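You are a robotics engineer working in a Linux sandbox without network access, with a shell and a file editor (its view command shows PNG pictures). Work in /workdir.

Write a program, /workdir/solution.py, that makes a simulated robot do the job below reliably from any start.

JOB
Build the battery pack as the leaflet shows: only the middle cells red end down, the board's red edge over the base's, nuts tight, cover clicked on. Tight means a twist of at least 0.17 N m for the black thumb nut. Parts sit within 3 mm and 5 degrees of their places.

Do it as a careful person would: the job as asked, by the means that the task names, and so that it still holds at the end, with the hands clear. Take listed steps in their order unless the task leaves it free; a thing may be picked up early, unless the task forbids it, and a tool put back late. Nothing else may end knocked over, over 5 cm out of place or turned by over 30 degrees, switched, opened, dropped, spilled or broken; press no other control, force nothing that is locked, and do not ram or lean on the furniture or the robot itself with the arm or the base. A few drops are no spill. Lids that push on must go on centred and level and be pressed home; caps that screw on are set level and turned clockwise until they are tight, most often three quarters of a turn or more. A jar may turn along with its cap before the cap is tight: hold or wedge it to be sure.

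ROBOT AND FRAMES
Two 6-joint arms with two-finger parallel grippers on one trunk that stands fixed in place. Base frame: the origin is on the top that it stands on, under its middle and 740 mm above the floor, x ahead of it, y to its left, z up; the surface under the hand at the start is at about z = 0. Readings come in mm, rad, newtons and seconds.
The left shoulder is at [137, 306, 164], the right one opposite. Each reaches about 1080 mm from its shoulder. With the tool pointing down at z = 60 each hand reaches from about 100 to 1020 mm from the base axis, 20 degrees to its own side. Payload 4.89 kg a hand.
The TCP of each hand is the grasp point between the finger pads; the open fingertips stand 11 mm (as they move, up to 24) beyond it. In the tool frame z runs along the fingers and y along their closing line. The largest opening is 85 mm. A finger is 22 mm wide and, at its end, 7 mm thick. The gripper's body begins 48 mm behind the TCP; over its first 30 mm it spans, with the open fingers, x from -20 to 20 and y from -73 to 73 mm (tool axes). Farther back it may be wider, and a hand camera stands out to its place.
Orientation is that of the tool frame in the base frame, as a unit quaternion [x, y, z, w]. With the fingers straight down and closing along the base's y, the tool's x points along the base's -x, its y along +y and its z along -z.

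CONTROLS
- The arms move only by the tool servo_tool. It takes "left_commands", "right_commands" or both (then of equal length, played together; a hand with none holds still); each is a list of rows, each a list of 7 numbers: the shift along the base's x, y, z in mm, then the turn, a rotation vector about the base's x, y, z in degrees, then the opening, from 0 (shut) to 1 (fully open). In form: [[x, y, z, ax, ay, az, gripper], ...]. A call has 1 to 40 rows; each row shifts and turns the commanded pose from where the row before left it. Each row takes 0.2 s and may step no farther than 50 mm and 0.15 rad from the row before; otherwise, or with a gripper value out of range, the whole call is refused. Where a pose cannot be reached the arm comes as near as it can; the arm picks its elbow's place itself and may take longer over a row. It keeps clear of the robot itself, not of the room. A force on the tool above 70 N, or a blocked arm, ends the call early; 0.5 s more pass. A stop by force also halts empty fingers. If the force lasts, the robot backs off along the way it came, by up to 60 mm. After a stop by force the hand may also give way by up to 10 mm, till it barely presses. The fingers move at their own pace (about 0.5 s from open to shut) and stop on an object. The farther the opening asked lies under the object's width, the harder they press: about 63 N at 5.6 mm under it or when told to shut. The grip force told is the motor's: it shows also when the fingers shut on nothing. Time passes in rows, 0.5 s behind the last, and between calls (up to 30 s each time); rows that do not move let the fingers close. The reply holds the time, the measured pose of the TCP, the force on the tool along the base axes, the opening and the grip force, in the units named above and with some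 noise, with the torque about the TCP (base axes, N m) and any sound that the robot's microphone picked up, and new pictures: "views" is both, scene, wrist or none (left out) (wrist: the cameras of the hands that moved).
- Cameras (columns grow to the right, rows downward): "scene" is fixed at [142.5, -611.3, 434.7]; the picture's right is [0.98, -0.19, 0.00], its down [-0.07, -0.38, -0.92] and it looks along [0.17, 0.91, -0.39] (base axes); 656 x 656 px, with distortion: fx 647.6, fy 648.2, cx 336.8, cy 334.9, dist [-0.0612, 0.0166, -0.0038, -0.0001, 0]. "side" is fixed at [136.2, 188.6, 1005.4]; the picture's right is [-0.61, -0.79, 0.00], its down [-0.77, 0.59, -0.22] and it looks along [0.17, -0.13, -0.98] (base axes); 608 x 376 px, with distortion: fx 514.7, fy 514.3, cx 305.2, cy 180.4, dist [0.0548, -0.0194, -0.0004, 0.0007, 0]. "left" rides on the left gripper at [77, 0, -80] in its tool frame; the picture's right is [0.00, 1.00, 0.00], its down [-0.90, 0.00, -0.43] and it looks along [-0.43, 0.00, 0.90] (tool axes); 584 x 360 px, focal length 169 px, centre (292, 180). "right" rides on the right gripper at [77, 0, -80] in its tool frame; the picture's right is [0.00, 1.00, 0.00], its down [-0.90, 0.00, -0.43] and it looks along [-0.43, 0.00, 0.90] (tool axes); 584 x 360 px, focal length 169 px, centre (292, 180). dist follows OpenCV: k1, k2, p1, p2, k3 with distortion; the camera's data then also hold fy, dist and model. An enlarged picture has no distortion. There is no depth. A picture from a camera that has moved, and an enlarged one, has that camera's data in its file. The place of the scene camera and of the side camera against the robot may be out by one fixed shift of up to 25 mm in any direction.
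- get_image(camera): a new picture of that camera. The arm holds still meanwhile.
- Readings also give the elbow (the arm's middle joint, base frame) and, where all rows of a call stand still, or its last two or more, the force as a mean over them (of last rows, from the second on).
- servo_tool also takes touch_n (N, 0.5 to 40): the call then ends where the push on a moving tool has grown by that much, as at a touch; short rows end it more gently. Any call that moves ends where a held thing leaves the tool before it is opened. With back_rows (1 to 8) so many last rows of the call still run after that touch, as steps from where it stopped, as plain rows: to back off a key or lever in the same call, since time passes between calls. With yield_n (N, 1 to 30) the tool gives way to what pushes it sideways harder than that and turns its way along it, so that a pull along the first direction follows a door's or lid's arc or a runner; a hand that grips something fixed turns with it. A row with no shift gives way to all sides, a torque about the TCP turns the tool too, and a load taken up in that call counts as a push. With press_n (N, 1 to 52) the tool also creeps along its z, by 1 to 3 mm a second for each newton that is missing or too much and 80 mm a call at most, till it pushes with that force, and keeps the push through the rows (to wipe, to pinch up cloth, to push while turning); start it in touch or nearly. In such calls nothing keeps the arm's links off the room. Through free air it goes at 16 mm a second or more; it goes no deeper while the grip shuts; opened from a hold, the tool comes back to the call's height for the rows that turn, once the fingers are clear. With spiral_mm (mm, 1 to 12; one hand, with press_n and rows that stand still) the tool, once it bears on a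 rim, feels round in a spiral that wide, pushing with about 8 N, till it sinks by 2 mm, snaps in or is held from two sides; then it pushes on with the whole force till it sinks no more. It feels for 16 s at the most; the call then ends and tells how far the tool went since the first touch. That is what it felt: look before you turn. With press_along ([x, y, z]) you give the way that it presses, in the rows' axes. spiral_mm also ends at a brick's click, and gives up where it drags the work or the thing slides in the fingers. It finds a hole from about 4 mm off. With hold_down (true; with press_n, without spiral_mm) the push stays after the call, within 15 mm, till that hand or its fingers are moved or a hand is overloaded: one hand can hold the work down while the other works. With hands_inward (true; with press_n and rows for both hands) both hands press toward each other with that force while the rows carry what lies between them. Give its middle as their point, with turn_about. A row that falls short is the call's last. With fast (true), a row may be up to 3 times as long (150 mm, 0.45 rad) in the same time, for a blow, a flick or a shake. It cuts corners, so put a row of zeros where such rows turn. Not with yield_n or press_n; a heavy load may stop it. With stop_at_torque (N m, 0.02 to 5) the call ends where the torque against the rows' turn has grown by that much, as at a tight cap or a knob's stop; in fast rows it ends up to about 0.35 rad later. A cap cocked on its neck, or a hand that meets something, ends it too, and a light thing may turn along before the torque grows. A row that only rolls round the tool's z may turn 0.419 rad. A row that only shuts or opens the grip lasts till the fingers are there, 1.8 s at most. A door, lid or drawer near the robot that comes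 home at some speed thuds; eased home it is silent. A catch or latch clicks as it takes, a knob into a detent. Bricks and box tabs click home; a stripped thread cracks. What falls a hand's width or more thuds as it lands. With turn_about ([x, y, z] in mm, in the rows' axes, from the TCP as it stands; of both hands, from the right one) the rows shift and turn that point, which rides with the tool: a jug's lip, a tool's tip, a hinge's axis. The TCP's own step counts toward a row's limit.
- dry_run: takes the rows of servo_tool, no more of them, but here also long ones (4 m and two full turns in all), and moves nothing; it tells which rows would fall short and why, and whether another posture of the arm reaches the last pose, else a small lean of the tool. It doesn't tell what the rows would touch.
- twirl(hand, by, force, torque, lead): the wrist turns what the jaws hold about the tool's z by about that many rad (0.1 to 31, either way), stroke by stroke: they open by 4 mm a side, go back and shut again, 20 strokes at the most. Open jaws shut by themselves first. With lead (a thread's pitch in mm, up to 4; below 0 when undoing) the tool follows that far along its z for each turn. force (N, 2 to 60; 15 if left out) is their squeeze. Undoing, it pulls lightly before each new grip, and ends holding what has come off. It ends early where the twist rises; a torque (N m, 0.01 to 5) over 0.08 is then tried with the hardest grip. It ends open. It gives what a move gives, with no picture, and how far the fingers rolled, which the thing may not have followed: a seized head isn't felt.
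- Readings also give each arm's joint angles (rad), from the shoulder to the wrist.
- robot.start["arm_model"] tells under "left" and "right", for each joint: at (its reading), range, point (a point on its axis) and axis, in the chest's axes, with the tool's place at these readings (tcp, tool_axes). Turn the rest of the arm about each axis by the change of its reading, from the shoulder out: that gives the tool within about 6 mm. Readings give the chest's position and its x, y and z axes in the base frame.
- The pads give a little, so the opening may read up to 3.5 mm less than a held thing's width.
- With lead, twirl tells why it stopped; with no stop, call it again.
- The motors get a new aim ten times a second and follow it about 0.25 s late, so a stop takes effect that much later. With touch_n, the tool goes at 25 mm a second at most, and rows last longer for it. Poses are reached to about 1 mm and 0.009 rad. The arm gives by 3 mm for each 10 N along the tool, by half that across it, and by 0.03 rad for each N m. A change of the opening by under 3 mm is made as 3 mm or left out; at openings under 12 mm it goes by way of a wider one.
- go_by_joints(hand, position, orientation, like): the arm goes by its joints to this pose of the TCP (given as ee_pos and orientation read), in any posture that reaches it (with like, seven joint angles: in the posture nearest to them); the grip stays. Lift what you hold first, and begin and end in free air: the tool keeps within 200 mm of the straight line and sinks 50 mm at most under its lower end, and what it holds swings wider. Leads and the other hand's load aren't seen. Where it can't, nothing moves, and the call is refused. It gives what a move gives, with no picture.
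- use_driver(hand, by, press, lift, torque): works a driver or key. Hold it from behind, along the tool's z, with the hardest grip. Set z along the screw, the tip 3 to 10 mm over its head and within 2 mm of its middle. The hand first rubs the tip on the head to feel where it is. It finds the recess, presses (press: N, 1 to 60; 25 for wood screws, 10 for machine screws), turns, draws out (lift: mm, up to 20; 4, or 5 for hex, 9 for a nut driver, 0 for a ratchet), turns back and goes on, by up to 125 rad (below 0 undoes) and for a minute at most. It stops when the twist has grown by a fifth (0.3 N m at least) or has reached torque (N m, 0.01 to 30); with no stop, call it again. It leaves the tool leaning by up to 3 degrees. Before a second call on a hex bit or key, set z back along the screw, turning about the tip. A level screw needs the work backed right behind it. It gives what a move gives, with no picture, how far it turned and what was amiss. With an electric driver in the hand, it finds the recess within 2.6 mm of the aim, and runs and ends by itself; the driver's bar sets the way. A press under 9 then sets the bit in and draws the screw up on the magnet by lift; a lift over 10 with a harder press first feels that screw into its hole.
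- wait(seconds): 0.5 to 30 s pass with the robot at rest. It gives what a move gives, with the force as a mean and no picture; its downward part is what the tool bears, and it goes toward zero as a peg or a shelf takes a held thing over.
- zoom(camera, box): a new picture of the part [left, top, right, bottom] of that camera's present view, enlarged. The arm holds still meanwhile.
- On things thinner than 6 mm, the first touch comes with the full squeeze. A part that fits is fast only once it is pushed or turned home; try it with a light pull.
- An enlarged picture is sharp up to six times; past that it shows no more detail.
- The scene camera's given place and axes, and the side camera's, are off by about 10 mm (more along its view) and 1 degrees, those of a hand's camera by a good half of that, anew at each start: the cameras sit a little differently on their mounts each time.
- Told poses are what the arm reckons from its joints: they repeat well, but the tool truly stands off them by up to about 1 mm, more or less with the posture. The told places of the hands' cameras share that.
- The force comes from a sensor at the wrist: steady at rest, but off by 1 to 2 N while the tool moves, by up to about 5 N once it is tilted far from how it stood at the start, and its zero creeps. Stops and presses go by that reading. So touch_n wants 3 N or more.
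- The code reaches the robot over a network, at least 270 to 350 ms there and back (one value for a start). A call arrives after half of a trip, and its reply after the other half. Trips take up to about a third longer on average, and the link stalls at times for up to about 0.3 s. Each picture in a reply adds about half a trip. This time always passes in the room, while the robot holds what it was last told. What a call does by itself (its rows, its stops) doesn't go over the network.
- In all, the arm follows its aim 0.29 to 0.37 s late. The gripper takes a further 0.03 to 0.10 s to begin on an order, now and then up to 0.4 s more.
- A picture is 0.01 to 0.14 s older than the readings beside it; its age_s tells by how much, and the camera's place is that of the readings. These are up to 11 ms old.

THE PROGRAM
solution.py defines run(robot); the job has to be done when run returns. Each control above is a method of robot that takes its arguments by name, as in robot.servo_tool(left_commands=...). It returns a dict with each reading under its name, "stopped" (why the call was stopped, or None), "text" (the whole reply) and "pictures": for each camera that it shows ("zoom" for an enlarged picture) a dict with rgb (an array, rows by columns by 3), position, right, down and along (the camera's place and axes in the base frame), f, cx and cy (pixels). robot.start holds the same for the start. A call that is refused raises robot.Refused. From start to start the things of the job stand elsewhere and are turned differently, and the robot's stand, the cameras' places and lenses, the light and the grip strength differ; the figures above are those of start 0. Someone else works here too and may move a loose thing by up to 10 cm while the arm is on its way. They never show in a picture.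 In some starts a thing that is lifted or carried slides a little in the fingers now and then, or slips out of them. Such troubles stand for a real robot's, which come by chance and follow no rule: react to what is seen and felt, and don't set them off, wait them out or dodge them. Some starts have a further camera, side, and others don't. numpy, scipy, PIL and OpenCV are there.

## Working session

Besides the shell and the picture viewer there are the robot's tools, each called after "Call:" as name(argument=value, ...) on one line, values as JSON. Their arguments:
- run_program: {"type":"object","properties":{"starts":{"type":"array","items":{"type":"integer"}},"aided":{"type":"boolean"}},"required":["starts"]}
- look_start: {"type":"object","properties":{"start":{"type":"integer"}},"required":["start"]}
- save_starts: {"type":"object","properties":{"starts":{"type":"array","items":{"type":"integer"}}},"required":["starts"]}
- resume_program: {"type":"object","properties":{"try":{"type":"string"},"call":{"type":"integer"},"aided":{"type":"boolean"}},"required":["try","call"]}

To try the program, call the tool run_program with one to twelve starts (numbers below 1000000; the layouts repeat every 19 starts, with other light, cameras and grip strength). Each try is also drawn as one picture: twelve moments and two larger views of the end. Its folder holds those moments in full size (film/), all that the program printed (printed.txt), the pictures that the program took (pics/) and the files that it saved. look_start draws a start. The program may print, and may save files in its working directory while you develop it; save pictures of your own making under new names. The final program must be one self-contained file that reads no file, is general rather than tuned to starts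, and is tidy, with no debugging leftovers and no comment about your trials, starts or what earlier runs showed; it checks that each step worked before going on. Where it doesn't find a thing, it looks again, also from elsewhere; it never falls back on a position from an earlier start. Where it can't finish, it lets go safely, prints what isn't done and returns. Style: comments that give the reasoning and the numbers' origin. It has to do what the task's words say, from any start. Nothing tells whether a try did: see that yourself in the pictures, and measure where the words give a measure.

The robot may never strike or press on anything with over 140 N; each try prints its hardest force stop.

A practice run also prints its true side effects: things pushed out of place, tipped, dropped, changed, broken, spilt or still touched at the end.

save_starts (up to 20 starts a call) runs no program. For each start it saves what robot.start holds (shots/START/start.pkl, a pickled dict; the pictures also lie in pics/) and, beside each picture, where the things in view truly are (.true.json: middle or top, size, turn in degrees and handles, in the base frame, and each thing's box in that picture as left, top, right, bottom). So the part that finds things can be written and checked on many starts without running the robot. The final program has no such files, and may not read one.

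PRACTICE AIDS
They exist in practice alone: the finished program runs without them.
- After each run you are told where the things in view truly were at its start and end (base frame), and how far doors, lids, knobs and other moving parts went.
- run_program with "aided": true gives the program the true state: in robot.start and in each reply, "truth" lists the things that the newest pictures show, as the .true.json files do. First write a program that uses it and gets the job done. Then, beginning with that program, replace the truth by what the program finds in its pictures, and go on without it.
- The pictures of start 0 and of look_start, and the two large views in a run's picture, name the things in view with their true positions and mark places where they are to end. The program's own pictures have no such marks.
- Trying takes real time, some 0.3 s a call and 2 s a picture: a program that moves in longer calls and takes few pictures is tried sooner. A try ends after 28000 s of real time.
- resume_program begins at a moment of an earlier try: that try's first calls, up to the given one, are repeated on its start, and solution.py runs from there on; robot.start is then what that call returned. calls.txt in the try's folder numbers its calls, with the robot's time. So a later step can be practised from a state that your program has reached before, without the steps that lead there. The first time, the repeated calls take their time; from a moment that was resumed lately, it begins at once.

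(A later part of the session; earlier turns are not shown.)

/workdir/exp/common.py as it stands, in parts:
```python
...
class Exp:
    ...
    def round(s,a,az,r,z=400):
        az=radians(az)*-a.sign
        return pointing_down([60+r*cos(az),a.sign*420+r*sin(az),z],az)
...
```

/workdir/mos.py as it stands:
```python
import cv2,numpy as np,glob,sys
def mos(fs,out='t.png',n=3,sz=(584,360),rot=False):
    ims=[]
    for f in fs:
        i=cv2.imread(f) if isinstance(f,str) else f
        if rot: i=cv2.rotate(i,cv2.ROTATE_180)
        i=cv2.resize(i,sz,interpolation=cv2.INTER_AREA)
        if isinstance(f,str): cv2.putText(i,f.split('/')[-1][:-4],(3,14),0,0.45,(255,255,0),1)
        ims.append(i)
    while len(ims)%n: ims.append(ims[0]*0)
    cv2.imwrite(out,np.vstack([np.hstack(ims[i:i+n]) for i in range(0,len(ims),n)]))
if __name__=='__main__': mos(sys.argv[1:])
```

```bash
cd /workdir; sed -n 21,40p /tmp/top.txt; cat > /tmp/sh.sh <<'EOF'
# usage: sh.sh run fromCheckpoint [lines]
f=/workdir/runs/$1/notes.txt; n=$(grep -n "CHECKPOINT $2" $f | cut -d: -f1); tail -n +$n $f | sed -E 's/ [0-9]+s w[0-9]+//; s/ \| head pan.*//; s/head pan.*//; s/  +/ /g' | cut -c1-140 | head -${3:-60}
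EOF
bash /tmp/sh.sh 040_start3 s12 90
```

```text
08:19:05
MiB Mem :   3984.7 total,   2071.0 free,   1575.9 used,    563.9 buff/cache     
MiB Swap:      0.0 total,      0.0 free,      0.0 used.   2408.9 avail Mem 

  PID USER      PR  NI    VIRT    RES    SHR S  %CPU  %MEM     TIME+ COMMAND
 3024 agent     20   0  839836 457380  58408 R  96.2  11.2   1:02.87 python3.13
 3020 agent     20   0  721292 339024  58416 R  91.4   8.3   1:24.08 python3.13
    1 root      10 -10   70300  17248  10044 S   0.0   0.4   0:20.92 process_a+
    2 root      20   0       0      0      0 S   0.0   0.0   0:00.00 kthreadd
    3 root      20   0       0      0      0 S   0.0   0.0   0:00.00 pool_work+
08:21:05
MiB Mem :   3984.7 total,   2063.1 free,   1584.2 used,    564.6 buff/cache     
MiB Swap:      0.0 total,      0.0 free,      0.0 used.   2400.6 avail Mem 

  PID USER      PR  NI    VIRT    RES    SHR S  %CPU  %MEM     TIME+ COMMAND
 3020 agent     20   0  721292 339160  58416 R  99.0   8.3   1:48.03 python3.13
    1 root      10 -10   70532  17536  10044 S   0.0   0.4   0:21.68 process_a+
    2 root      20   0       0      0      0 S   0.0   0.0   0:00.00 kthreadd
    3 root      20   0       0      0      0 S   0.0   0.0   0:00.00 pool_work+
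    4 root       0 -20       0      0      0 I   0.0   0.0   0:00.00 kworker/R+
627 CHECKPOINT s12
631 chosen nut right 0 0 45 11.50 [0. 0. 0.] 35 5.90
633 sight nut 0.93 1.00 at [425.1 104. 0. ] d [-0.62 -0.75 0. ] r [-0.15 -0.13 -0. ]
636 sight nut 0.93 1.00 at [424.7 104.3 0. ] d [-0.34 0.3 0.02] r [ 0.05 -0.02 0.7 ]
639 gripped nut 24.50 0.00 at [-0.4 -0.5 32. ] d [-0.43 -0.46 -0.68] r [-0.05 -0.03 -0.05]
644 sight pack 0.88 0.80 at [221. 27.1 0.4] d [-0.36 0.15 -0.03] r [0.06 0.13 0.04]
647 in hand nut0.86 0.86 0.93 at [175.1 40.3 117.9] d [0.04 0.04 0.09] r [-0.01 0.04 -0.11]
648 stud 0.92 0.00 at [175.5 39.4 89. ] d [-0.17 -0.74 -0. ] r [-0. -0. -0.]
651 settled nut 0.00 0.00 at [175.4 39.3 124.2] d [-0.36 -0.01 -0.16] r [-0. 0.24 0.08]
652 down 5.34 [-0.2 0.2 0.6]
661 stroke True 0.82 [ 0.1 0.7 -0.62] 24.50 [-4.1 1.5 8. ] [-0.05 -0.06 0.04]
668 stroke True 1.76 [-0.5 -0.4 -0.22] 24.50 [-0.9 -1.3 5.3] [0.03 0.02 0.04]
675 stroke True 2.70 [-0.1 0.4 -0.92] 24.50 [-0.3 -2.1 8. ] [-0.01 0. 0.02]
682 stroke True 3.63 [ 0.6 2. -1.02] 24.50 [-0.9 3.7 9.2] [0.16 0.01 0.03]
689 stroke True 4.57 [-0.4 0.3 -0.42] 24.50 [-3.5 -2.4 8.4] [-0.05 0.03 0.04]
696 stroke True 5.51 [-0.7 -0.2 -0.62] 24.50 [-0.7 -2.3 7.6] [0.03 0.03 0.03]
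703 stroke False 6.03 [-0.5 1.1 -0.12] 23.30 [0.4 0.7 0. ] [ 0.09 -0.01 -0.13]
711 bit 0.19 0.46 [ 0.5 1. -4.62] 23.30 [-2.7 -0.6 18.2]
712 bit 0.19 0.66 [ 0.5 0.9 -4.62] 23.30 [-2.4 -2.2 18.7]
713 bit 0.23 0.86 [ 0.4 0.9 -4.62] 23.30 [-2.6 -1.6 18.6]
714 bit 0.23 0.94 [ 0.4 0.9 -4.62] 23.30 [-2.1 -1.3 17.8]
722 bit 0.23 0.36 [ 0.8 0.1 -5.22] 23.30 [ 0.3 -5.1 20. ]
723 bit 0.30 0.56 [ 0.3 0.2 -5.22] 23.30 [ 1.7 -3.7 15.3]
727 sight pack 0.75 0.83 at [220.3 22.8 0.3] d [-0.72 -4.25 -0.13] r [-0.29 0.2 -4.65]
727 on pack nut 0.93 0.70 at [176.3 39.6 81.2] d [-0.15 -0.38 0.33] r [ 0.49 -0.47 0.07]
727 CHECKPOINT s13
731 chosen module right 0 45 46 9.90 [0. 0. 0.] 36 5.70
734 sight module 0.98 1.00 at [ 111.3 -127.6 7. ] d [ 0.06 -0.19 -0.01] r [ 0.09 -0.02 0.36]
739 sight module 0.37 0.00 at [ 117.2 -118.7 7. ] d [5.89 8.88 0.01] r [-0.05 0.01 24.71]
739 TROUBLE the module is not where it was
756 found module 0.00 0.00 at [118.1 -29.4 7. ] d [ 6.72 98.23 0.01] r [-0.09 0.02 2.52]
765 chosen module right 1 108 46 7.30 [0. 0. 0.] 36 6.50
767 sight module 1.00 1.00 at [118.6 -29.3 7. ] d [ 0.49 0.04 -0.02] r [-0.09 0.09 0.88]
770 sight module 1.00 1.00 at [118.5 -29.2 6.9] d [-0.06 0.11 -0.04] r [ 0.04 0.11 -0.01]
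773 gripped module 25.90 0.00 at [-8.5 -0.3 20.4] d [-0.28 -0.32 0.16] r [-0.03 0.01 -0.38]
778 in hand module0.80 0.80 1.00 at [156.9 219.9 62. ] d [-0.41 0.23 -0.26] r [ 0.07 -0. 0.03]
785 sight module 0.94 1.00 at [157.4 220.1 7. ] d [-0.62 -0.18 -0.17] r [-0.02 -0.05 -0.11]
794 chosen module right 1 90 46 11.50 [0. 0. 0.] 36 6.50
796 sight module 0.90 0.96 at [157.8 220.1 7. ] d [ 0.36 -0.08 0.03] r [ 0.32 -0.29 0.5 ]
799 sight module 0.99 0.98 at [157.5 220.2 7. ] d [-0.28 0.18 0.01] r [-0.19 0.22 0.05]
802 gripped module 25.90 0.00 at [-7. 0.2 19.7] d [-0.01 0.17 0.1 ] r [ 0.1 0.17 -0.08]
807 in hand module0.86 0.86 0.96 at [227.6 209.9 61.6] d [-0.16 0.31 -0.04] r [ 0.06 -1.57 0.35]
814 sight module 0.94 1.00 at [227.2 210.3 7. ] d [-0.04 -0.33 -0.04] r [-0.2 -0.15 0.38]
824 chosen module right 0 55 46 11.50 [0. 0. 0.] 36 5.40
826 sight module 0.85 1.00 at [227. 211.3 7. ] d [-0.26 0.99 -0.03] r [ 0.1 0.14 -0.34]
830 sight module 0.88 1.00 at [226.8 210. 7.1] d [-0.21 -1.27 0.04] r [0.07 0.03 0.28]
837 gripped module 25.90 0.00 at [ 0.2 0.5 27.5] d [-0.39 0.52 0.8 ] r [-0.02 -0.33 -0.3 ]
842 sight pack 0.78 0.89 at [220.2 24. 0.2] d [-0.04 1.17 -0.11] r [ 0.6 -0.33 -0.22]
842 on pack board 0.90 0.83 at [219.7 23.5 79.2] d [-0.12 0.08 0.07] r [-0.33 0.04 0.02]
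845 in hand module0.78 0.89 0.58 at [232.7 18.3 123.5] d [-0.81 -0.01 0.99] r [-0.04 9.4 0.11]
854 press 28 stops so far: 1, the hardest at 70 N
856 in hand module0.79 0.79 0.06 at [234.3 17.6 98.2] d [ 0.14 -0.11 0.1 ] r [-0.02 0.06 0.03]
856 plug 0 6.04 -0.10 5.91 [-2.6 -1.1 -5.5]
863 press 28 stops so far: 1, the hardest at 70 N
865 in hand module0.86 0.86 0.04 at [233.1 17.6 97.9] d [-0.01 -0. -0.01] r [ 0.02 0.05 -0.01]
865 plug 0.80 8.47 2.80 5.60 [-2.5 -0.9 -5.3]
868 sight pack 0.60 0.72 at [218.2 23. 0.4] d [-1.99 -0.94 0.26] r [-0.45 0.38 -0.33]
868 on pack module 0.78 0.87 at [233.2 17.2 94.3] d [0. 0.02 1.84] r [ 1.09 -0.4 0.94]
874 on top 5.22
875 press 50 heard: snap | stops so far: 1, the hardest at 70 N
876 pressed -0.78
878 sight pack 0.68 0.74 at [219.9 22.5 0.2] d [ 1.72 -0.5 -0.23] r [ 0.09 -0.16 0.31]
878 on pack module 0.93 1.00 at [234.8 16.6 91.9] d [ 0.06 -0.02 -0.34] r [-0.27 -0.2 -0.13]
878 CHECKPOINT s14
885 chosen fuse right 0 35 31 5.80 [0. 0. 0.] 29 1.40
887 sight fuse 0.92 1.00 at [ 316.9 -240.5 2.8] d [-1.53 0.25 0.01] r [-0.16 0.05 -1.08]
890 sight fuse 0.94 0.73 at [ 317.2 -240.3 2.8] d [ 0.3 0.18 -0. ] r [ 0.01 -0. -0.08]
893 gripped fuse 18.70 0.00 at [-4.2 -0.2 30.8] d [-0.26 -0.21 -0.36] r [ 0.12 -0.37 -0.22]
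898 sight pack 0.79 0.80 at [220.5 22.8 0.5] d [0.55 0.22 0.24] r [-0.02 -0.18 -0.26]
898 on pack board 0.88 0.62 at [220. 22.8 79.6] d [-0.08 0.07 0.14] r [-0.05 -0.05 0.04]
901 in hand fuse0.77 0.77 0.78 at [205.9 28.9 134.1] d [ 0.03 -0.28 0.03] r [ 0.06 -0.04 -0.19]
905 press 28 stops so far: 1, the hardest at 70 N
907 in hand fuse0.70 0.70 0.49 at [204.3 29.3 98.6] d [-1.09 -0.17 -0.85] r [ 0.03 0.36 -0.07]
907 plug 0 7.34 1.00 6.07 [-0.8 -0.8 -5.4]
917 press 28 stops so far: 1, the hardest at 70 N
919 in hand fuse0.68 0.68 0.29 at [206. 28.3 105.3] d [0.44 0.21 0.27] r [-0.1 1.67 0.1 ]
919 plug 0.80 13.98 0.40 12.75 [-2.8 0.8 -1.7]
928 TROUBLE the right arm did not get through: stopped in row 3 (right hand): the force on the tool passed its limit at 72 N (the readings a
936 in hand fuse0.72 0.85 0.98 at [142.9 220.1 48.8] d [-6.12 0.37 6.87] r [-0.17 -1.39 0.14]
943 sight fuse 0.91 0.84 at [145. 220.4 2.8] d [1.63 0.46 6.11] r [0.27 0.28 0.17]
950 chosen fuse right 0 35 39 8.70 [0. 0. 0.] 29 1.40
952 sight fuse 0.90 0.94 at [144.9 220.2 2.7] d [-0.06 -0.22 -0.01] r [ 0.02 0.01 -0.01]
955 sight fuse 0.88 0.98 at [144.8 220.2 2.8] d [-0.12 0.03 0.01] r [ 0.05 -0.01 -0.21]
958 gripped fuse 18.70 0.00 at [-4.2 -0.1 31.2] d [-0.28 -0.08 0.06] r [-0.27 0.21 0.18]
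963 sight pack 0.34 0.44 at [217.5 26. 0.1] d [-3.02 3.24 -0.4 ] r [-0.07 0.14 -1.09]
966 sight pack 0.38 0.49 at [196.1 34.5 -0.7] d [-24.36 11.73 -1.2 ] r [-0.63 0.79 -0.23]
966 TROUBLE the pack is not where it was
974 in hand fuse0.72 0.87 0.62 at [141.4 220.9 47.9] d [-6.17 0.18 7.28] r [ 0.15 -6.35 -0.09]
977 TROUBLE something is in the way under the fuse
985 in hand fuse0.92 0.92 0.83 at [260.1 151.2 48.5] d [ 0.14 -0.01 0.1 ] r [ 0.17 -0.42 -0.14]
```

```bash
cd /workdir && cat > /tmp/lg.sh <<'EOF'
# usage: lg.sh run from to
awk -v a=$2 -v b=$3 '$1>=a && $1<=b' /workdir/runs/$1/log.txt | grep -v -E " (zoom|dry_run) " | sed -E "s/ [0-9]+s w[0-9]+ servo_tool//; s/ \| head pan.*//; s/(right|left)_(commands|ee_pos|wrist_force|moment|grip_width)'?: //g; s/  +/ /g; s/; the commanded pose is now the measured one//; s/\(the readings are from after the stop\)//; s/'//g" | cut -c1-${4:-250}
EOF
grep -n "passed its limit" runs/040_start*/log.txt | cut -c1-50; bash /tmp/lg.sh 040_start3 830 837; bash /tmp/lg.sh 040_start3 902 930
```

```text
runs/040_start3/log.txt:582:582 1010s w1129 servo_
runs/040_start3/log.txt:928:928 1654s w2145 servo_
831 {3 rows sum [ 0.17 -1.61 9.92 -0.19 -0.15 0.23] g46.0} => [211.7, 210.3, 51.9] | [0.5, 0.9, -1.0] | [-0.07, -0.01, -0.1] | 45.6 | stops so far: 1, the hardest at 70 N
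832 {3 rows sum [-0.73 -0.41 -1.58 -0.19 -0.15 0.23] g46.0} => [210.9, 209.2, 50.9] | [0.3, 1.3, -0.4] | [-0.1, 0.03, -0.1] | 45.6 | stops so far: 1, the hardest at 70 N
833 {3 rows sum [ 0.07 0.69 -2.58 0.34 -0.15 -0.32] g46.0} => [210.7, 210.2, 48.0] | [0.8, 1.2, 0.2] | [-0.1, 0.13, -0.08] | 45.6 | stops so far: 1, the hardest at 70 N
834 {3 rows sum [ 0. 0. -5.68 0. -0. 0. ] g46.0} => [210.8, 210.2, 42.8] | [0.4, 0.8, 0.3] | [-0.07, 0.09, -0.04] | 45.6 | stops so far: 1, the hardest at 70 N
835 {7 rows sum [ 0. 0. -13.71 0. -0. 0. ] g46.0, touch_n: 6} => [210.7, 210.3, 29.2] | [0.7, 0.8, 0.3] | [-0.05, 0.12, -0.06] | 45.6 | stops so far: 1, the hardest at 70 N
836 {1 rows sum [0. 0. 0. 0. 0. 0.] g17.0} => [210.7, 210.4, 29.4] | [0.6, 0.9, 0.8] | [-0.05, 0.11, -0.06] | 25.9 | stops so far: 1, the hardest at 70 N
837 {2 rows sum [0. 0. 0. 0. 0. 0.] g17.0} => [210.7, 210.4, 29.4] | [0.4, 1.1, 0.5] | [-0.06, 0.05, -0.06] | 25.9 | stops so far: 1, the hardest at 70 N
902 {4 rows sum [ -0.81 -0.11 -21.59 -0.2 0.01 0. ] g10.0} => [224.0, 20.8, 135.7] | [-1.5, -0.9, -0.1] | [0.07, -0.13, -0.14] | 18.7 | stops so far: 1, the hardest at 70 N
903 {3 rows sum [ 0. 0. -10.09 0. 0. -0. ] g10.0} => [224.0, 20.8, 125.1] | [-1.4, -0.8, 0.2] | [0.03, -0.15, -0.14] | 18.7 | stops so far: 1, the hardest at 70 N
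904 {14 rows sum [ 0. 0. -9. 0. 0. -0.] g10.0, touch_n: 5} => [224.4, 21.1, 121.5] | [-1.0, -0.4, -0.5] | [0.04, -0.15, -0.15] | 18.7 | stops so far: 1, the hardest at 70 N | stopped in row 8 (right hand): the force on the tool changed by as much as 
905 {8 rows sum [0. 0. 0. 0. 0. 0.] g10.0, press_n: 28, press_along: [0, 0, -1]} => [224.5, 20.9, 119.3] | [-7.2, -4.6, 29.1] | [0.0, 0.2, -0.06] | 18.7 | stops so far: 1, the hardest at 70 N
906 {5 rows sum [ 0. 0. 11.34 -0. 0. 0. ] g10.0} => [223.7, 21.3, 120.5] | [-0.8, -0.8, -5.4] | [-0.01, -0.25, -0.11] | 18.7 | stops so far: 1, the hardest at 70 N
908 {3 rows sum [ 0.29 -0.57 13.66 0.37 0.64 -0.17] g10.0} => [224.4, 20.5, 136.3] | [-1.7, -0.9, -6.5] | [0.03, -0.22, -0.21] | 18.7 | stops so far: 1, the hardest at 70 N
909 {3 rows sum [-0.41 0.23 -4.14 -0.21 0.12 -0.14] g10.0} => [223.5, 20.5, 132.3] | [-3.7, -1.0, -2.0] | [0.09, -0.08, -0.16] | 18.7 | stops so far: 1, the hardest at 70 N
910 {3 rows sum [ 0.49 0.23 -2.14 -0.06 -0.42 0.27] g10.0} => [223.3, 20.7, 131.8] | [-6.4, -1.5, 1.6] | [0.07, 0.14, -0.14] | 18.7 | stops so far: 1, the hardest at 70 N
911 {3 rows sum [ 0.69 0.03 -3.64 -0.16 -0.37 -0.07] g10.0} => [223.4, 20.9, 128.6] | [-9.1, -0.4, 5.6] | [0.16, 0.17, -0.07] | 18.7 | stops so far: 1, the hardest at 70 N
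912 {3 rows sum [ 0.59 -0.17 -2.44 -0.05 -0.17 0.16] g10.0} => [223.7, 21.3, 128.2] | [-11.8, -1.4, 10.2] | [0.12, 0.27, -0.1] | 18.7 | stops so far: 1, the hardest at 70 N
913 {3 rows sum [ 0.29 -0.57 1.96 0.14 -0.17 -0.39] g10.0} => [224.8, 20.8, 128.3] | [-8.1, 0.7, 5.0] | [0.09, 0.1, -0.15] | 18.7 | stops so far: 1, the hardest at 70 N
914 {3 rows sum [-0.81 -0.07 -0.14 -0.28 0.14 0. ] g10.0} => [224.5, 20.8, 128.0] | [-6.5, 0.9, 3.3] | [0.16, 0.01, -0.16] | 18.7 | stops so far: 1, the hardest at 70 N
915 {3 rows sum [ 0. 0. -3.84 -0. 0. -0. ] g10.0} => [224.1, 21.2, 127.3] | [-10.7, 0.9, 14.5] | [0.11, 0.0, -0.16] | 18.7 | stops so far: 1, the hardest at 70 N
916 {14 rows sum [ 0. 0. -9. -0. 0. -0.] g10.0, touch_n: 5} => [224.7, 20.4, 128.0] | [-2.0, 0.3, -2.9] | [0.08, -0.2, -0.15] | 18.7 | stops so far: 1, the hardest at 70 N | stopped in row 4 (right hand): the force on the tool changed by as much as w
917 {8 rows sum [0. 0. 0. 0. 0. 0.] g10.0, press_n: 28, press_along: [0, 0, -1]} => [224.2, 21.0, 127.0] | [-12.7, 1.7, 22.7] | [0.14, -0.05, -0.17] | 18.7 | stops so far: 1, the hardest at 70 N
918 {5 rows sum [ 0. 0. 8.78 -0. 0. -0. ] g10.0} => [225.3, 20.3, 127.6] | [-2.8, 0.8, -1.7] | [0.12, -0.13, -0.2] | 18.7 | stops so far: 1, the hardest at 70 N
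920 {3 rows sum [ 0.64 -0.16 6.42 0.98 2.01 0.25] g10.0} => [225.8, 19.4, 133.9] | [-1.6, -0.9, -6.2] | [0.02, -0.32, -0.15] | 18.7 | stops so far: 1, the hardest at 70 N
921 {3 rows sum [ 0.14 0.74 -1.88 0.28 0.3 0.25] g10.0} => [225.3, 20.0, 132.9] | [-4.4, -1.6, -1.4] | [0.03, -0.12, -0.2] | 18.7 | stops so far: 1, the hardest at 70 N
922 {3 rows sum [ 0.64 0.14 -2.88 -0.19 -0.42 -0.38] g10.0} => [225.0, 20.9, 131.7] | [-8.1, -1.1, 5.0] | [0.04, 0.16, -0.1] | 18.7 | stops so far: 1, the hardest at 70 N
923 {3 rows sum [ 0.94 -0.76 -3.68 -0.29 -0.58 0.15] g10.0} => [225.5, 20.6, 130.9] | [-11.8, -1.7, 13.5] | [0.16, 0.36, -0.11] | 18.7 | stops so far: 1, the hardest at 70 N
924 {3 rows sum [ 0.44 -0.46 -4.88 -0.2 -0.45 -0.01] g10.0} => [225.8, 20.6, 130.6] | [-16.1, 0.3, 28.1] | [0.1, 0.56, -0.18] | 18.7 | stops so far: 1, the hardest at 70 N
925 {3 rows sum [ 0.14 -0.46 -0.58 -0.23 -0.23 0.15] g10.0} => [225.6, 20.8, 130.3] | [-16.2, 3.1, 30.4] | [0.24, 0.5, -0.24] | 18.7 | stops so far: 1, the hardest at 70 N
926 {3 rows sum [ 0.34 -0.66 -2.28 -0.06 0.26 -0.01] g10.0} => [226.5, 20.6, 130.4] | [-18.7, 2.2, 38.0] | [0.25, 0.44, -0.09] | 18.7 | stops so far: 1, the hardest at 70 N
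927 {3 rows sum [-0.56 -0.46 -4.38 -0.01 0.14 -0.15] g10.0} => [226.6, 20.6, 130.1] | [-20.0, 4.0, 50.0] | [0.21, 0.23, -0.15] | 18.7 | stops so far: 1, the hardest at 70 N
928 {3 rows sum [ 0. 0. -6.08 0. 0. -0. ] g10.0} => [226.6, 20.8, 130.3] | [-1.9, -1.2, -0.5] | [0.0, -0.36, -0.18] | 18.7 | stops so far: 2, the hardest at 72 N | stopped in row 3 (right hand): the force on the tool passed its limit at 72 N 
929 {3 rows sum [ 0. 0. 3. 0. -0. -0.] g10.0, touch_n: 15} => [226.1, 20.4, 132.2] | [-0.9, -1.0, -5.7] | [-0.04, -0.25, -0.18] | 18.7 | stops so far: 2, the hardest at 72 N
930 {16 rows sum [ 0. 0. 67.8 -0. -0. 0. ] g10.0, touch_n: 15} => [226.2, 21.2, 199.6] | [-1.4, -0.9, -0.2] | [0.06, -0.14, -0.17] | 18.7 | stops so far: 2, the hardest at 72 N
```

```bash
cd /workdir && bash /tmp/lg.sh 040_start3 574 584 290; bash /tmp/sh.sh 040_start3 s11 32 | tail -26;  python - <<'EOF'
from mos import mos
import glob
f=[sorted(glob.glob(f'runs/040_start3/n{n}*.jpg'))[0] for n in ('0845','0856','0865','0901','0907','0919')]
mos(f,'t.png',3,(480,296))
EOF
```

```text
574 {1 rows sum [0. 0. 0. 0. 0. 0.] g16.0} => [264.0, 13.2, 118.7] | [0.1, -0.8, 0.2] | [0.06, 0.0, 0.02] | 24.5
575 {16 rows sum [ 0. 0. 0. -0.21 2.78 -337.65] g16.0, press_n: 8, press_along: [0, 0, -1], stop_at_torque: 0.11} => [264.3, 13.4, 117.7] | [0.8, -4.3, 8.0] | [-0.09, -0.1, 0.05] | 24.0
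576 {3 rows sum [0. 0. 2.9 0. 0. 0. ] g16.0} => [264.2, 13.2, 117.6] | [-0.2, -0.6, 0.7] | [-0.1, -0.07, 0.05] | 24.0
577 {1 rows sum [0. 0. 0. 0. 0. 0.] g32.0} => [264.3, 13.2, 117.6] | [0.2, -0.4, 0.3] | [0.06, 0.05, 0.02] | 31.7
578 {3 rows sum [-0.3 0.4 1.12 0. 0. 0. ] g32.0} => [263.2, 14.3, 118.6] | [0.1, -0.2, -0.1] | [0.04, 0.03, 0.02] | 31.7
579 {15 rows sum [ 0. 0. 0. 0. 0. 315.] g32.0, stop_at_torque: 0.12} => [263.4, 14.4, 118.1] | [0.0, 0.1, 0.0] | [0.0, 0.0, 0.02] | 31.7
580 {3 rows sum [ 0.6 -0.8 0.12 -0.01 0.11 -0. ] g32.0} => [264.4, 13.3, 119.1] | [0.2, 0.0, 0.2] | [-0.01, 0.04, 0.0] | 31.7
581 {1 rows sum [0. 0. 0. 0. 0. 0.] g16.0} => [264.6, 13.3, 119.5] | [-0.2, -0.4, 3.1] | [-0.01, 0.01, 0.01] | 24.0
582 {15 rows sum [ 0. 0. 0. 1.25 0.15 -314.74] g16.0, press_n: 8, press_along: [0, 0, -1], stop_at_torque: 0.11} => [264.7, 14.1, 122.0] | [0.5, 0.1, 1.8] | [0.01, 0.02, 0.03] | 12.5 | stops so far: 1, the hardest at 70 N | stopped in row 4 (right hand): the force on the tool passed its li
583 {3 rows sum [ 0. 0. 0.42 0. -0. 0. ] g16.0} => [264.7, 14.1, 122.0] | [-0.3, 0.2, 0.3] | [-0.01, -0.04, 0.02] | 16.3 | stops so far: 1, the hardest at 70 N
584 {1 rows sum [0. 0. 0. 0. 0. 0.] g32.0} => [264.7, 14.1, 122.0] | [-0.4, -0.2, 0.0] | [0.05, -0.05, 0.02] | 32.4 | stops so far: 1, the hardest at 70 N
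522 in hand nut0.83 0.83 0.98 at [263.1 14.3 112.4] d [ 0.05 -0.05 -0.04] r [-0.01 0.42 -0.06]
523 stud 0.92 0.00 at [264.4 14.3 89. ] d [ 1.26 -0.31 -0. ] r [0. 0. 0.]
530 settled nut 0.00 0.00 at [264.1 13.7 124.4] d [-0.17 -0.58 -0.02] r [-0.05 -0.26 -0.14]
531 down 5.78 [0.2 0.4 1.2]
540 stroke True 0.90 [ 0. 0.5 -0.82] 24.50 [-1.4 -1.6 8.4] [-0.04 0. 0.06]
547 stroke True 1.84 [ 1. 0.4 -1.12] 24.50 [ 1.4 -1.7 8. ] [-0.02 0.02 0.05]
554 stroke True 2.77 [ 0.4 -0.3 -0.92] 24.50 [-1.5 -1.9 8.1] [0.02 0.06 0.06]
561 stroke True 3.71 [ 0.4 -0.2 -0.22] 24.50 [-2.1 -2. 8.1] [-0.03 0.05 0.04]
568 stroke True 4.65 [ 0.6 -0.2 -0.82] 24.50 [-2.2 -1.4 8.3] [-0.01 -0.01 0.03]
575 stroke True 5.59 [ 0.3 -0.2 -0.52] 24.00 [ 0.8 -4.3 8. ] [-0.09 -0.1 0.05]
582 stroke False 5.77 [0.7 0.5 3.78] 12.50 [0.5 0.1 1.8] [0.01 0.02 0.03]
590 bit 0.03 0.78 [ 0.4 0.1 -4.52] 23.30 [-2.6 -4.1 16.3]
591 bit 0.04 0.95 [ 0.5 0.2 -4.52] 23.30 [-2.8 -0.3 17.7]
599 bit 0.00 0.36 [ 0.3 -0.6 -4.22] 23.30 [ 0.1 -3.3 15.5]
600 bit 0.02 0.56 [ 0.2 0. -4.32] 23.30 [-3. -3.9 18.3]
601 bit 0.03 0.76 [ 0.2 0.3 -4.32] 23.30 [-2.4 -3.3 18. ]
602 bit 0.03 0.94 [ 0.3 0.4 -4.42] 23.30 [ 0.2 -1.1 19.7]
610 bit 0.08 0.36 [ 0.1 -1. -5.42] 23.30 [-2.5 -5. 16.7]
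611 bit 0.10 0.56 [ 0.2 -0.6 -5.42] 23.30 [-3.2 -4.4 18.6]
612 bit 0.15 0.75 [ 0.3 -0.2 -5.42] 23.30 [-2.9 -3.7 17.9]
613 bit 0.19 0.94 [ 0.1 -0.1 -5.32] 23.30 [-2.7 -0.5 17.5]
621 bit 0.11 0.36 [-1.6 0.7 -4.92] 23.30 [-6.5 -1.9 18.3]
622 bit 0.16 0.55 [-0.1 1.4 -5.12] 23.30 [-4.6 1. 20.1]
623 bit 0.27 0.75 [ 0.7 1.7 -5.02] 23.30 [ 0. 1.2 19. ]
627 sight pack 0.82 0.82 at [221.3 26.9 0.5] d [ 5.96 12.23 -0.16] r [ -0.05 -0.85 -16.42]
627 on pack nut 0.93 1.00 at [266. 13.3 81.2] d [ 0.05 -0.21 -0.09] r [ 0.06 -0.31 0.54]
```

View /workdir/t.png

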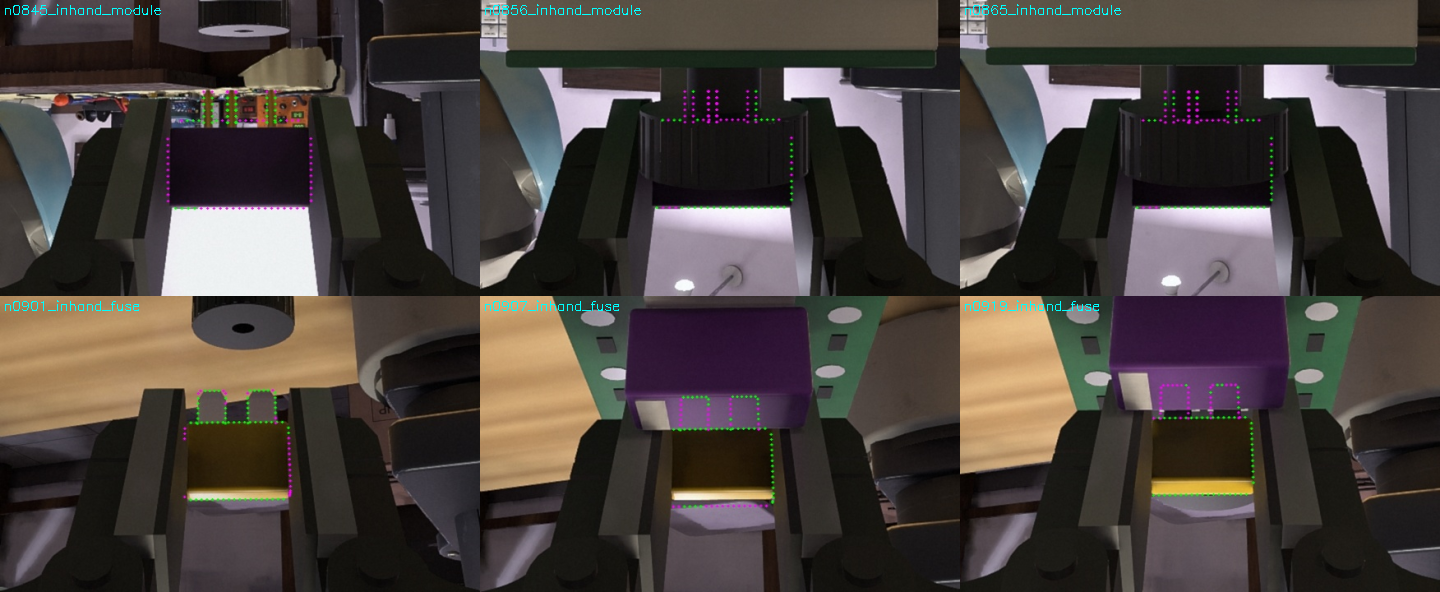

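```bash
cd /workdir
grep -h "in hand" runs/040_start[3456]/notes.txt runs/039*/notes.txt | python -c "
import sys,re,numpy as np
for l in sys.stdin:
    v=re.findall(r'\[([^\]]*)\]',l); d=np.array(v[1].split(),float); r=np.array(v[2].split(),float); w=l.split()
    if abs(d).max()>1.2 or abs(r).max()>2.2 or float(w[6])<0.62: print(w[0],w[5],w[6],w[7],d.round(1),r.round(1))
"; bash /tmp/sh.sh 040_start4 s13 120 | grep -v -E "sight (pack|fuse|module)|gripped|press 28" | cut -c1-120
```

```text
845 module0.78 0.89 0.58 [-0.8 -0.   1. ] [-0.   9.4  0.1]
936 fuse0.72 0.85 0.98 [-6.1  0.4  6.9] [-0.2 -1.4  0.1]
974 fuse0.72 0.87 0.62 [-6.2  0.2  7.3] [ 0.2 -6.4 -0.1]
366 cell0.84 0.84 1.00 [ 1.5 -0.2  1. ] [ 0.   0.4 -0.2]
881 module0.79 0.79 0.95 [ 0.8 -0.1  0.5] [ 0.  -4.   0.1]
1131 fuse0.77 0.89 0.97 [ 0.1 -0.1  1.4] [ 0.2  6.7 -0.3]
1312 cover0.88 0.88 0.95 [-1.4  0.2  0.3] [-0.  -0.5 -0. ]
188 cover0.67 0.67 0.99 [-0.8  0.  -1.5] [-0.1 -0.6 -0. ]
885 module0.62 0.75 0.80 [1.1 0.3 0.3] [-0.1  5.4  0.1]
925 fuse0.70 0.84 0.76 [ 0.8 -0.6 -0.6] [-0.1 10.1  0.1]
887 module0.91 0.91 1.00 [0.1 0.3 0.4] [ 0.  -2.5  0.2]
920 module0.77 0.88 0.95 [-4.7 -0.5  6.1] [ 0.1  3.  -0.2]
964 module0.83 0.95 1.00 [ 2.3 -0.3  4.8] [ 0.1 11.  -0.2]
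309 cell0.78 0.78 0.76 [-0.3  0.   0.6] [-0.1  2.7 -0.1]
1061 module0.79 0.95 1.00 [-1.   0.4  1.6] [-0.2 -1.5  0.4]
747 CHECKPOINT s13
754 chosen module left 1 130 46 11.50 [0. 0. 0.] 36 6.50
764 TROUBLE the left arm did not get through: stopped in row 5 (left hand): the held thing left the tool; the commanded 
781 found module 0.00 0.00 at [ 59.2 -145.5 7. ] d [ -4.15 -56.51 0. ] r [ 0. 0. -165.98]
788 chosen module left 1 55 46 11.50 [0. 0. 0.] 36 6.50
794 chosen module left 0 55 46 11.50 [0. 0. 0.] 36 5.40
809 TROUBLE the left arm did not get through: stopped in row 5 (left hand): the held thing left the tool; the commanded 
826 found module 0.00 0.00 at [ 98.9 -288.2 7. ] d [ 40.3 -140.54 0. ] r [-160.95 80.6 -0. ]
830 chosen module left 0 45 46 11.50 [0. 0. 0.] 36 5.70
842 TROUBLE the left arm did not get through: stopped in row 4 (left hand): the held thing left the tool; the commanded 
859 found module 0.00 0.00 at [ 152.1 -250.8 7. ] d [53.02 36.48 0. ] r [ 142.85 -109.51 0. ]
868 chosen module left 1 90 46 6.80 [0. 0. 0.] 36 6.50
881 in hand module0.79 0.79 0.95 at [289.1 277.3 60.9] d [ 0.77 -0.13 0.54] r [ 0. -4.03 0.11]
892 chosen module left 0 55 46 11.40 [0. 0. 0.] 36 5.40
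908 chosen module right 0 55 46 11.40 [0. 0. 0.] 36 5.40
914 chosen module right 0 55 46 11.40 [0. 0. 0.] 36 5.40
929 on pack board 0.79 0.48 at [289.3 74.6 79.8] d [-0.01 0.22 0.24] r [-0.23 -0.04 0.02]
932 in hand module0.85 0.85 1.00 at [288.6 91.7 124.4] d [0.37 0.13 0.25] r [ 0.02 -1.01 0. ]
941 in hand module0.94 0.94 1.00 at [288.2 91. 96.8] d [-0.05 0.44 0.06] r [-0.02 1.09 0.04]
941 plug 0 7.82 3.20 4.16 [-0.8 2.5 0.1]
944 on pack module 0.58 0.70 at [288.4 89.6 92.7] d [-0.14 -0. -0.56] r [-0.24 0.58 1.21]
951 on top 2.92
952 press 50 heard: snap
953 pressed -1.48
955 on pack module 0.93 1.00 at [288.7 90.1 92.8] d [0.04 0.01 0.34] r [ 0.02 -0.5 -0.16]
955 CHECKPOINT s14
971 chosen fuse right 1 108 39 11.30 [0. 0. 0.] 29 6.50
984 in hand fuse0.85 0.85 1.00 at [286. 267. 57.7] d [0.3 0.32 0.18] r [ 0.06 -0.66 0.19]
995 chosen fuse right 0 55 39 11.50 [0. 0. 0.] 29 2.10
1008 on pack board 0.83 0.48 at [289.4 74.3 79.5] d [-0.1 0.1 0.25] r [ 0.05 0.12 -0.25]
1011 in hand fuse0.84 0.84 0.97 at [290.4 57.5 133.5] d [-0.15 0.16 -0.12] r [ 0.13 -0.21 -0.19]
1018 in hand fuse0.80 0.80 0.97 at [290.5 58.6 101. ] d [-0.08 0.23 -0.05] r [-0.13 -0.26 0.14]
1018 plug 0 8.27 -0.20 8.50 [ 1.2 2.1 -0.7]
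1025 in hand fuse0.84 0.84 0.93 at [290.7 59.5 101. ] d [ 0.04 -0.08 0.08] r [ 0.02 -0.11 -0. ]
1025 plug 0.80 8.35 -0.10 8.56 [ 0.2 2.3 -1.9]
1035 in hand fuse0.89 0.89 0.95 at [290.5 57.7 101.6] d [0.16 0.1 0.16] r [ 0.04 -0.14 -0.01]
1035 plug -0.80 7.57 -1.40 9.17 [0.1 2.5 0.1]
1041 in hand fuse0.89 0.89 0.94 at [290.4 59.9 100.4] d [-0. 0.13 0.04] r [-0. -0.09 -0. ]
1041 plug 1.60 7.91 -0.10 7.92 [ 0.2 2. -1.7]
1049 in hand fuse0.88 0.88 0.97 at [291.1 56.5 100. ] d [-0.18 -0.96 -0.09] r [ 0.06 0.18 -0.11]
1049 plug -1.60 7.68 0.20 7.51 [0.3 3.1 1.3]
1053 on pack board 0.84 0.48 at [289.5 74.1 79.8] d [-0.02 0.16 0.25] r [ 0.2 0.14 -0.09]
1056 in hand fuse0.83 0.83 0.99 at [290.2 58.2 133.8] d [-0.05 0.49 -0.05] r [-0.05 0.4 0.01]
1062 in hand fuse0.82 0.82 0.95 at [289.9 58.4 100.6] d [0.01 0.19 0.05] r [ 0.1 -0.39 -0.13]
1062 plug 0 7.32 -0.10 7.65 [ 1.9 2.6 -0.6]
1074 in hand fuse0.87 0.87 0.96 at [290.1 59. 100.8] d [0.07 0.08 0.1 ] r [ 0. -0.06 0.02]
1074 plug 0.80 7.48 -0.20 7.78 [0.7 2.1 0.9]
1081 in hand fuse0.86 0.86 0.97 at [290.7 57.6 101.2] d [-0.24 -0.05 -0.15] r [ 0.1 -0.14 -0.11]
1081 plug -0.80 7.10 -1.00 8.25 [0.1 2.4 0.5]
1088 in hand fuse0.91 0.91 0.97 at [291.1 59.8 100.4] d [ 0.19 -0.51 0.22] r [-0.24 0.01 0.27]
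1088 plug 1.60 7.32 -0.10 7.46 [1. 1.9 1.1]
1095 in hand fuse0.94 0.94 0.98 at [290.3 56.5 100.1] d [-0.04 0.1 -0.01] r [ 0.02 0.18 -0.03]
1095 plug -1.60 7.04 -0.20 7.15 [0.6 2.1 0.6]
1096 TROUBLE the fuse does not go in
1104 in hand fuse0.80 0.80 1.00 at [212.8 271. 58.1] d [ 0.03 0.24 -0.07] r [ 0.03 1.08 -0.05]
1115 chosen fuse right 0 45 39 11.50 [0. 0. 0.] 29 3.30
1128 on pack board 0.91 0.50 at [288.7 73.7 79.8] d [-0.06 0.25 0.28] r [ 0.26 -0.04 -0.18]
1131 in hand fuse0.77 0.89 0.97 at [289.7 59. 132.7] d [ 0.13 -0.07 1.35] r [ 0.21 6.67 -0.26]
1140 in hand fuse0.94 0.94 0.95 at [289.5 57.3 97. ] d [-0.12 -0.23 -0.2 ] r [ 0.03 1.02 -0.05]
1140 plug 0 5.73 0.80 4.29 [ 1.3 2.6 -1.6]
1149 in hand fuse0.86 0.86 0.98 at [288.8 58.5 103.2] d [-0.13 0.49 -0.21] r [ 0.07 1.54 -0.13]
1149 plug 0.80 7.29 -4.00 10.50 [ 0.8 1.5 -0.5]
1160 in hand fuse0.89 0.89 0.92 at [289.5 57. 100. ] d [-0.23 0.01 -0.12] r [-0.01 -0.06 -0.01]
1160 plug -0.80 7.22 -0.10 7.28 [1.2 2.3 0.2]
1167 in hand fuse0.89 0.89 0.91 at [289.4 59. 100.3] d [-0.03 -0.07 0.02] r [ 0.04 -0.07 0.01]
1167 plug 1.60 7.40 -0.10 7.59 [1.1 2. 0.6]
1176 in hand fuse0.91 0.91 0.91 at [289.6 56.3 100.1] d [-0.2 -0.44 -0.1 ] r [ 0.06 0.3 -0.11]
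```

```bash
cd /workdir && grep -E " (plug|on top|pressed|chosen|down|spiral) " runs/040_start4/notes.txt | tail -14 | sed -E 's/ [0-9]+s w[0-9]+//' | cut -c1-100; bash /tmp/lg.sh 040_start4 1014 1017 170; bash /tmp/lg.sh 040_start4 1136 1139 170; python - <<'EOF'
from mos import mos
import glob
f=[sorted(glob.glob(f'runs/040_start4/n{n}*.jpg'))[0] for n in ('1008','1011','1018','1049','1131','1140')]
mos(f,'t.png',3,(584,360))
EOF
```

```text
1176 plug -1.60 7.35 -0.10 7.32 [0.5 2.3 0.5]
1193 plug 0 5.76 0.30 5.35 [ 1.3  1.9 -2.1]
1200 plug 0.80 5.78 0.80 4.82 [ 1.9 -0.7 -1.8]
1207 plug -0.80 6.75 -0.70 7.35 [1.4 2.  0.4]
1216 plug 1.60 6.94 -0.80 7.71 [0.8 1.3 0.3]
1227 plug -1.60 7.17 -0.90 7.97 [0.5 2.  0.7]
1247 chosen fuse right 0 45 39 11.50 [0. 0. 0.] 29 3.30
1279 plug 0 6.06 3.00 2.34 [ 0.8  2.2 -2.4]
1287 on top 2.39
1289 pressed -1.11
1295 chosen cover right 0 0 34 11.50 [0. 0. 0.] 24 6.40
1322 down 0.84 [0.8 0.4 0.8]
1332 on top 0.84
1334 pressed 0.64
1014 {3 rows sum [ 0. 0. -7.88 0. 0. 0. ] g10.0} => [291.8, 34.2, 116.7] | [0.6, 2.0, 1.1] | [-0.2, 0.03, 0.05] | 18.7
1015 {14 rows sum [ 0. 0. -9. 0. -0. 0.] g10.0, touch_n: 5} => [292.0, 34.3, 115.3] | [0.5, 2.6, 2.0] | [-0.15, 0.02, 0.02] | 18.7 | stopped in row 6 (right hand): the fo
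1016 {8 rows sum [0. 0. 0. 0. 0. 0.] g10.0, press_n: 28, press_along: [0, 0, -1]} => [291.8, 34.0, 114.3] | [-0.4, 1.9, 27.1] | [0.23, 0.27, -0.03] | 18.7
1017 {5 rows sum [ 0. 0. 10.54 -0. -0. 0. ] g10.0} => [292.2, 34.7, 115.5] | [1.2, 2.1, -0.7] | [-0.09, 0.01, 0.01] | 18.7
1136 {3 rows sum [ 0. 0. -4.24 0. 0. 0. ] g10.0} => [290.4, 30.9, 120.3] | [0.8, 2.3, 0.8] | [-0.19, 0.03, 0.07] | 18.7
1137 {14 rows sum [ 0. 0. -9. 0. 0. 0.] g10.0, touch_n: 5} => [290.6, 31.0, 115.1] | [-0.4, -2.1, 2.1] | [-0.17, 0.11, 0.09] | 18.7 | stopped in row 11 (right hand): the 
1138 {8 rows sum [0. 0. 0. 0. 0. 0.] g10.0, press_n: 28, press_along: [0, 0, -1]} => [290.6, 30.5, 113.6] | [-2.9, -3.1, 27.7] | [0.17, -0.02, 0.08] | 18.7
1139 {5 rows sum [ 0. 0. 10.78 0. -0. -0. ] g10.0} => [290.4, 31.1, 114.3] | [1.3, 2.6, -1.6] | [-0.39, 0.0, 0.02] | 18.7
```

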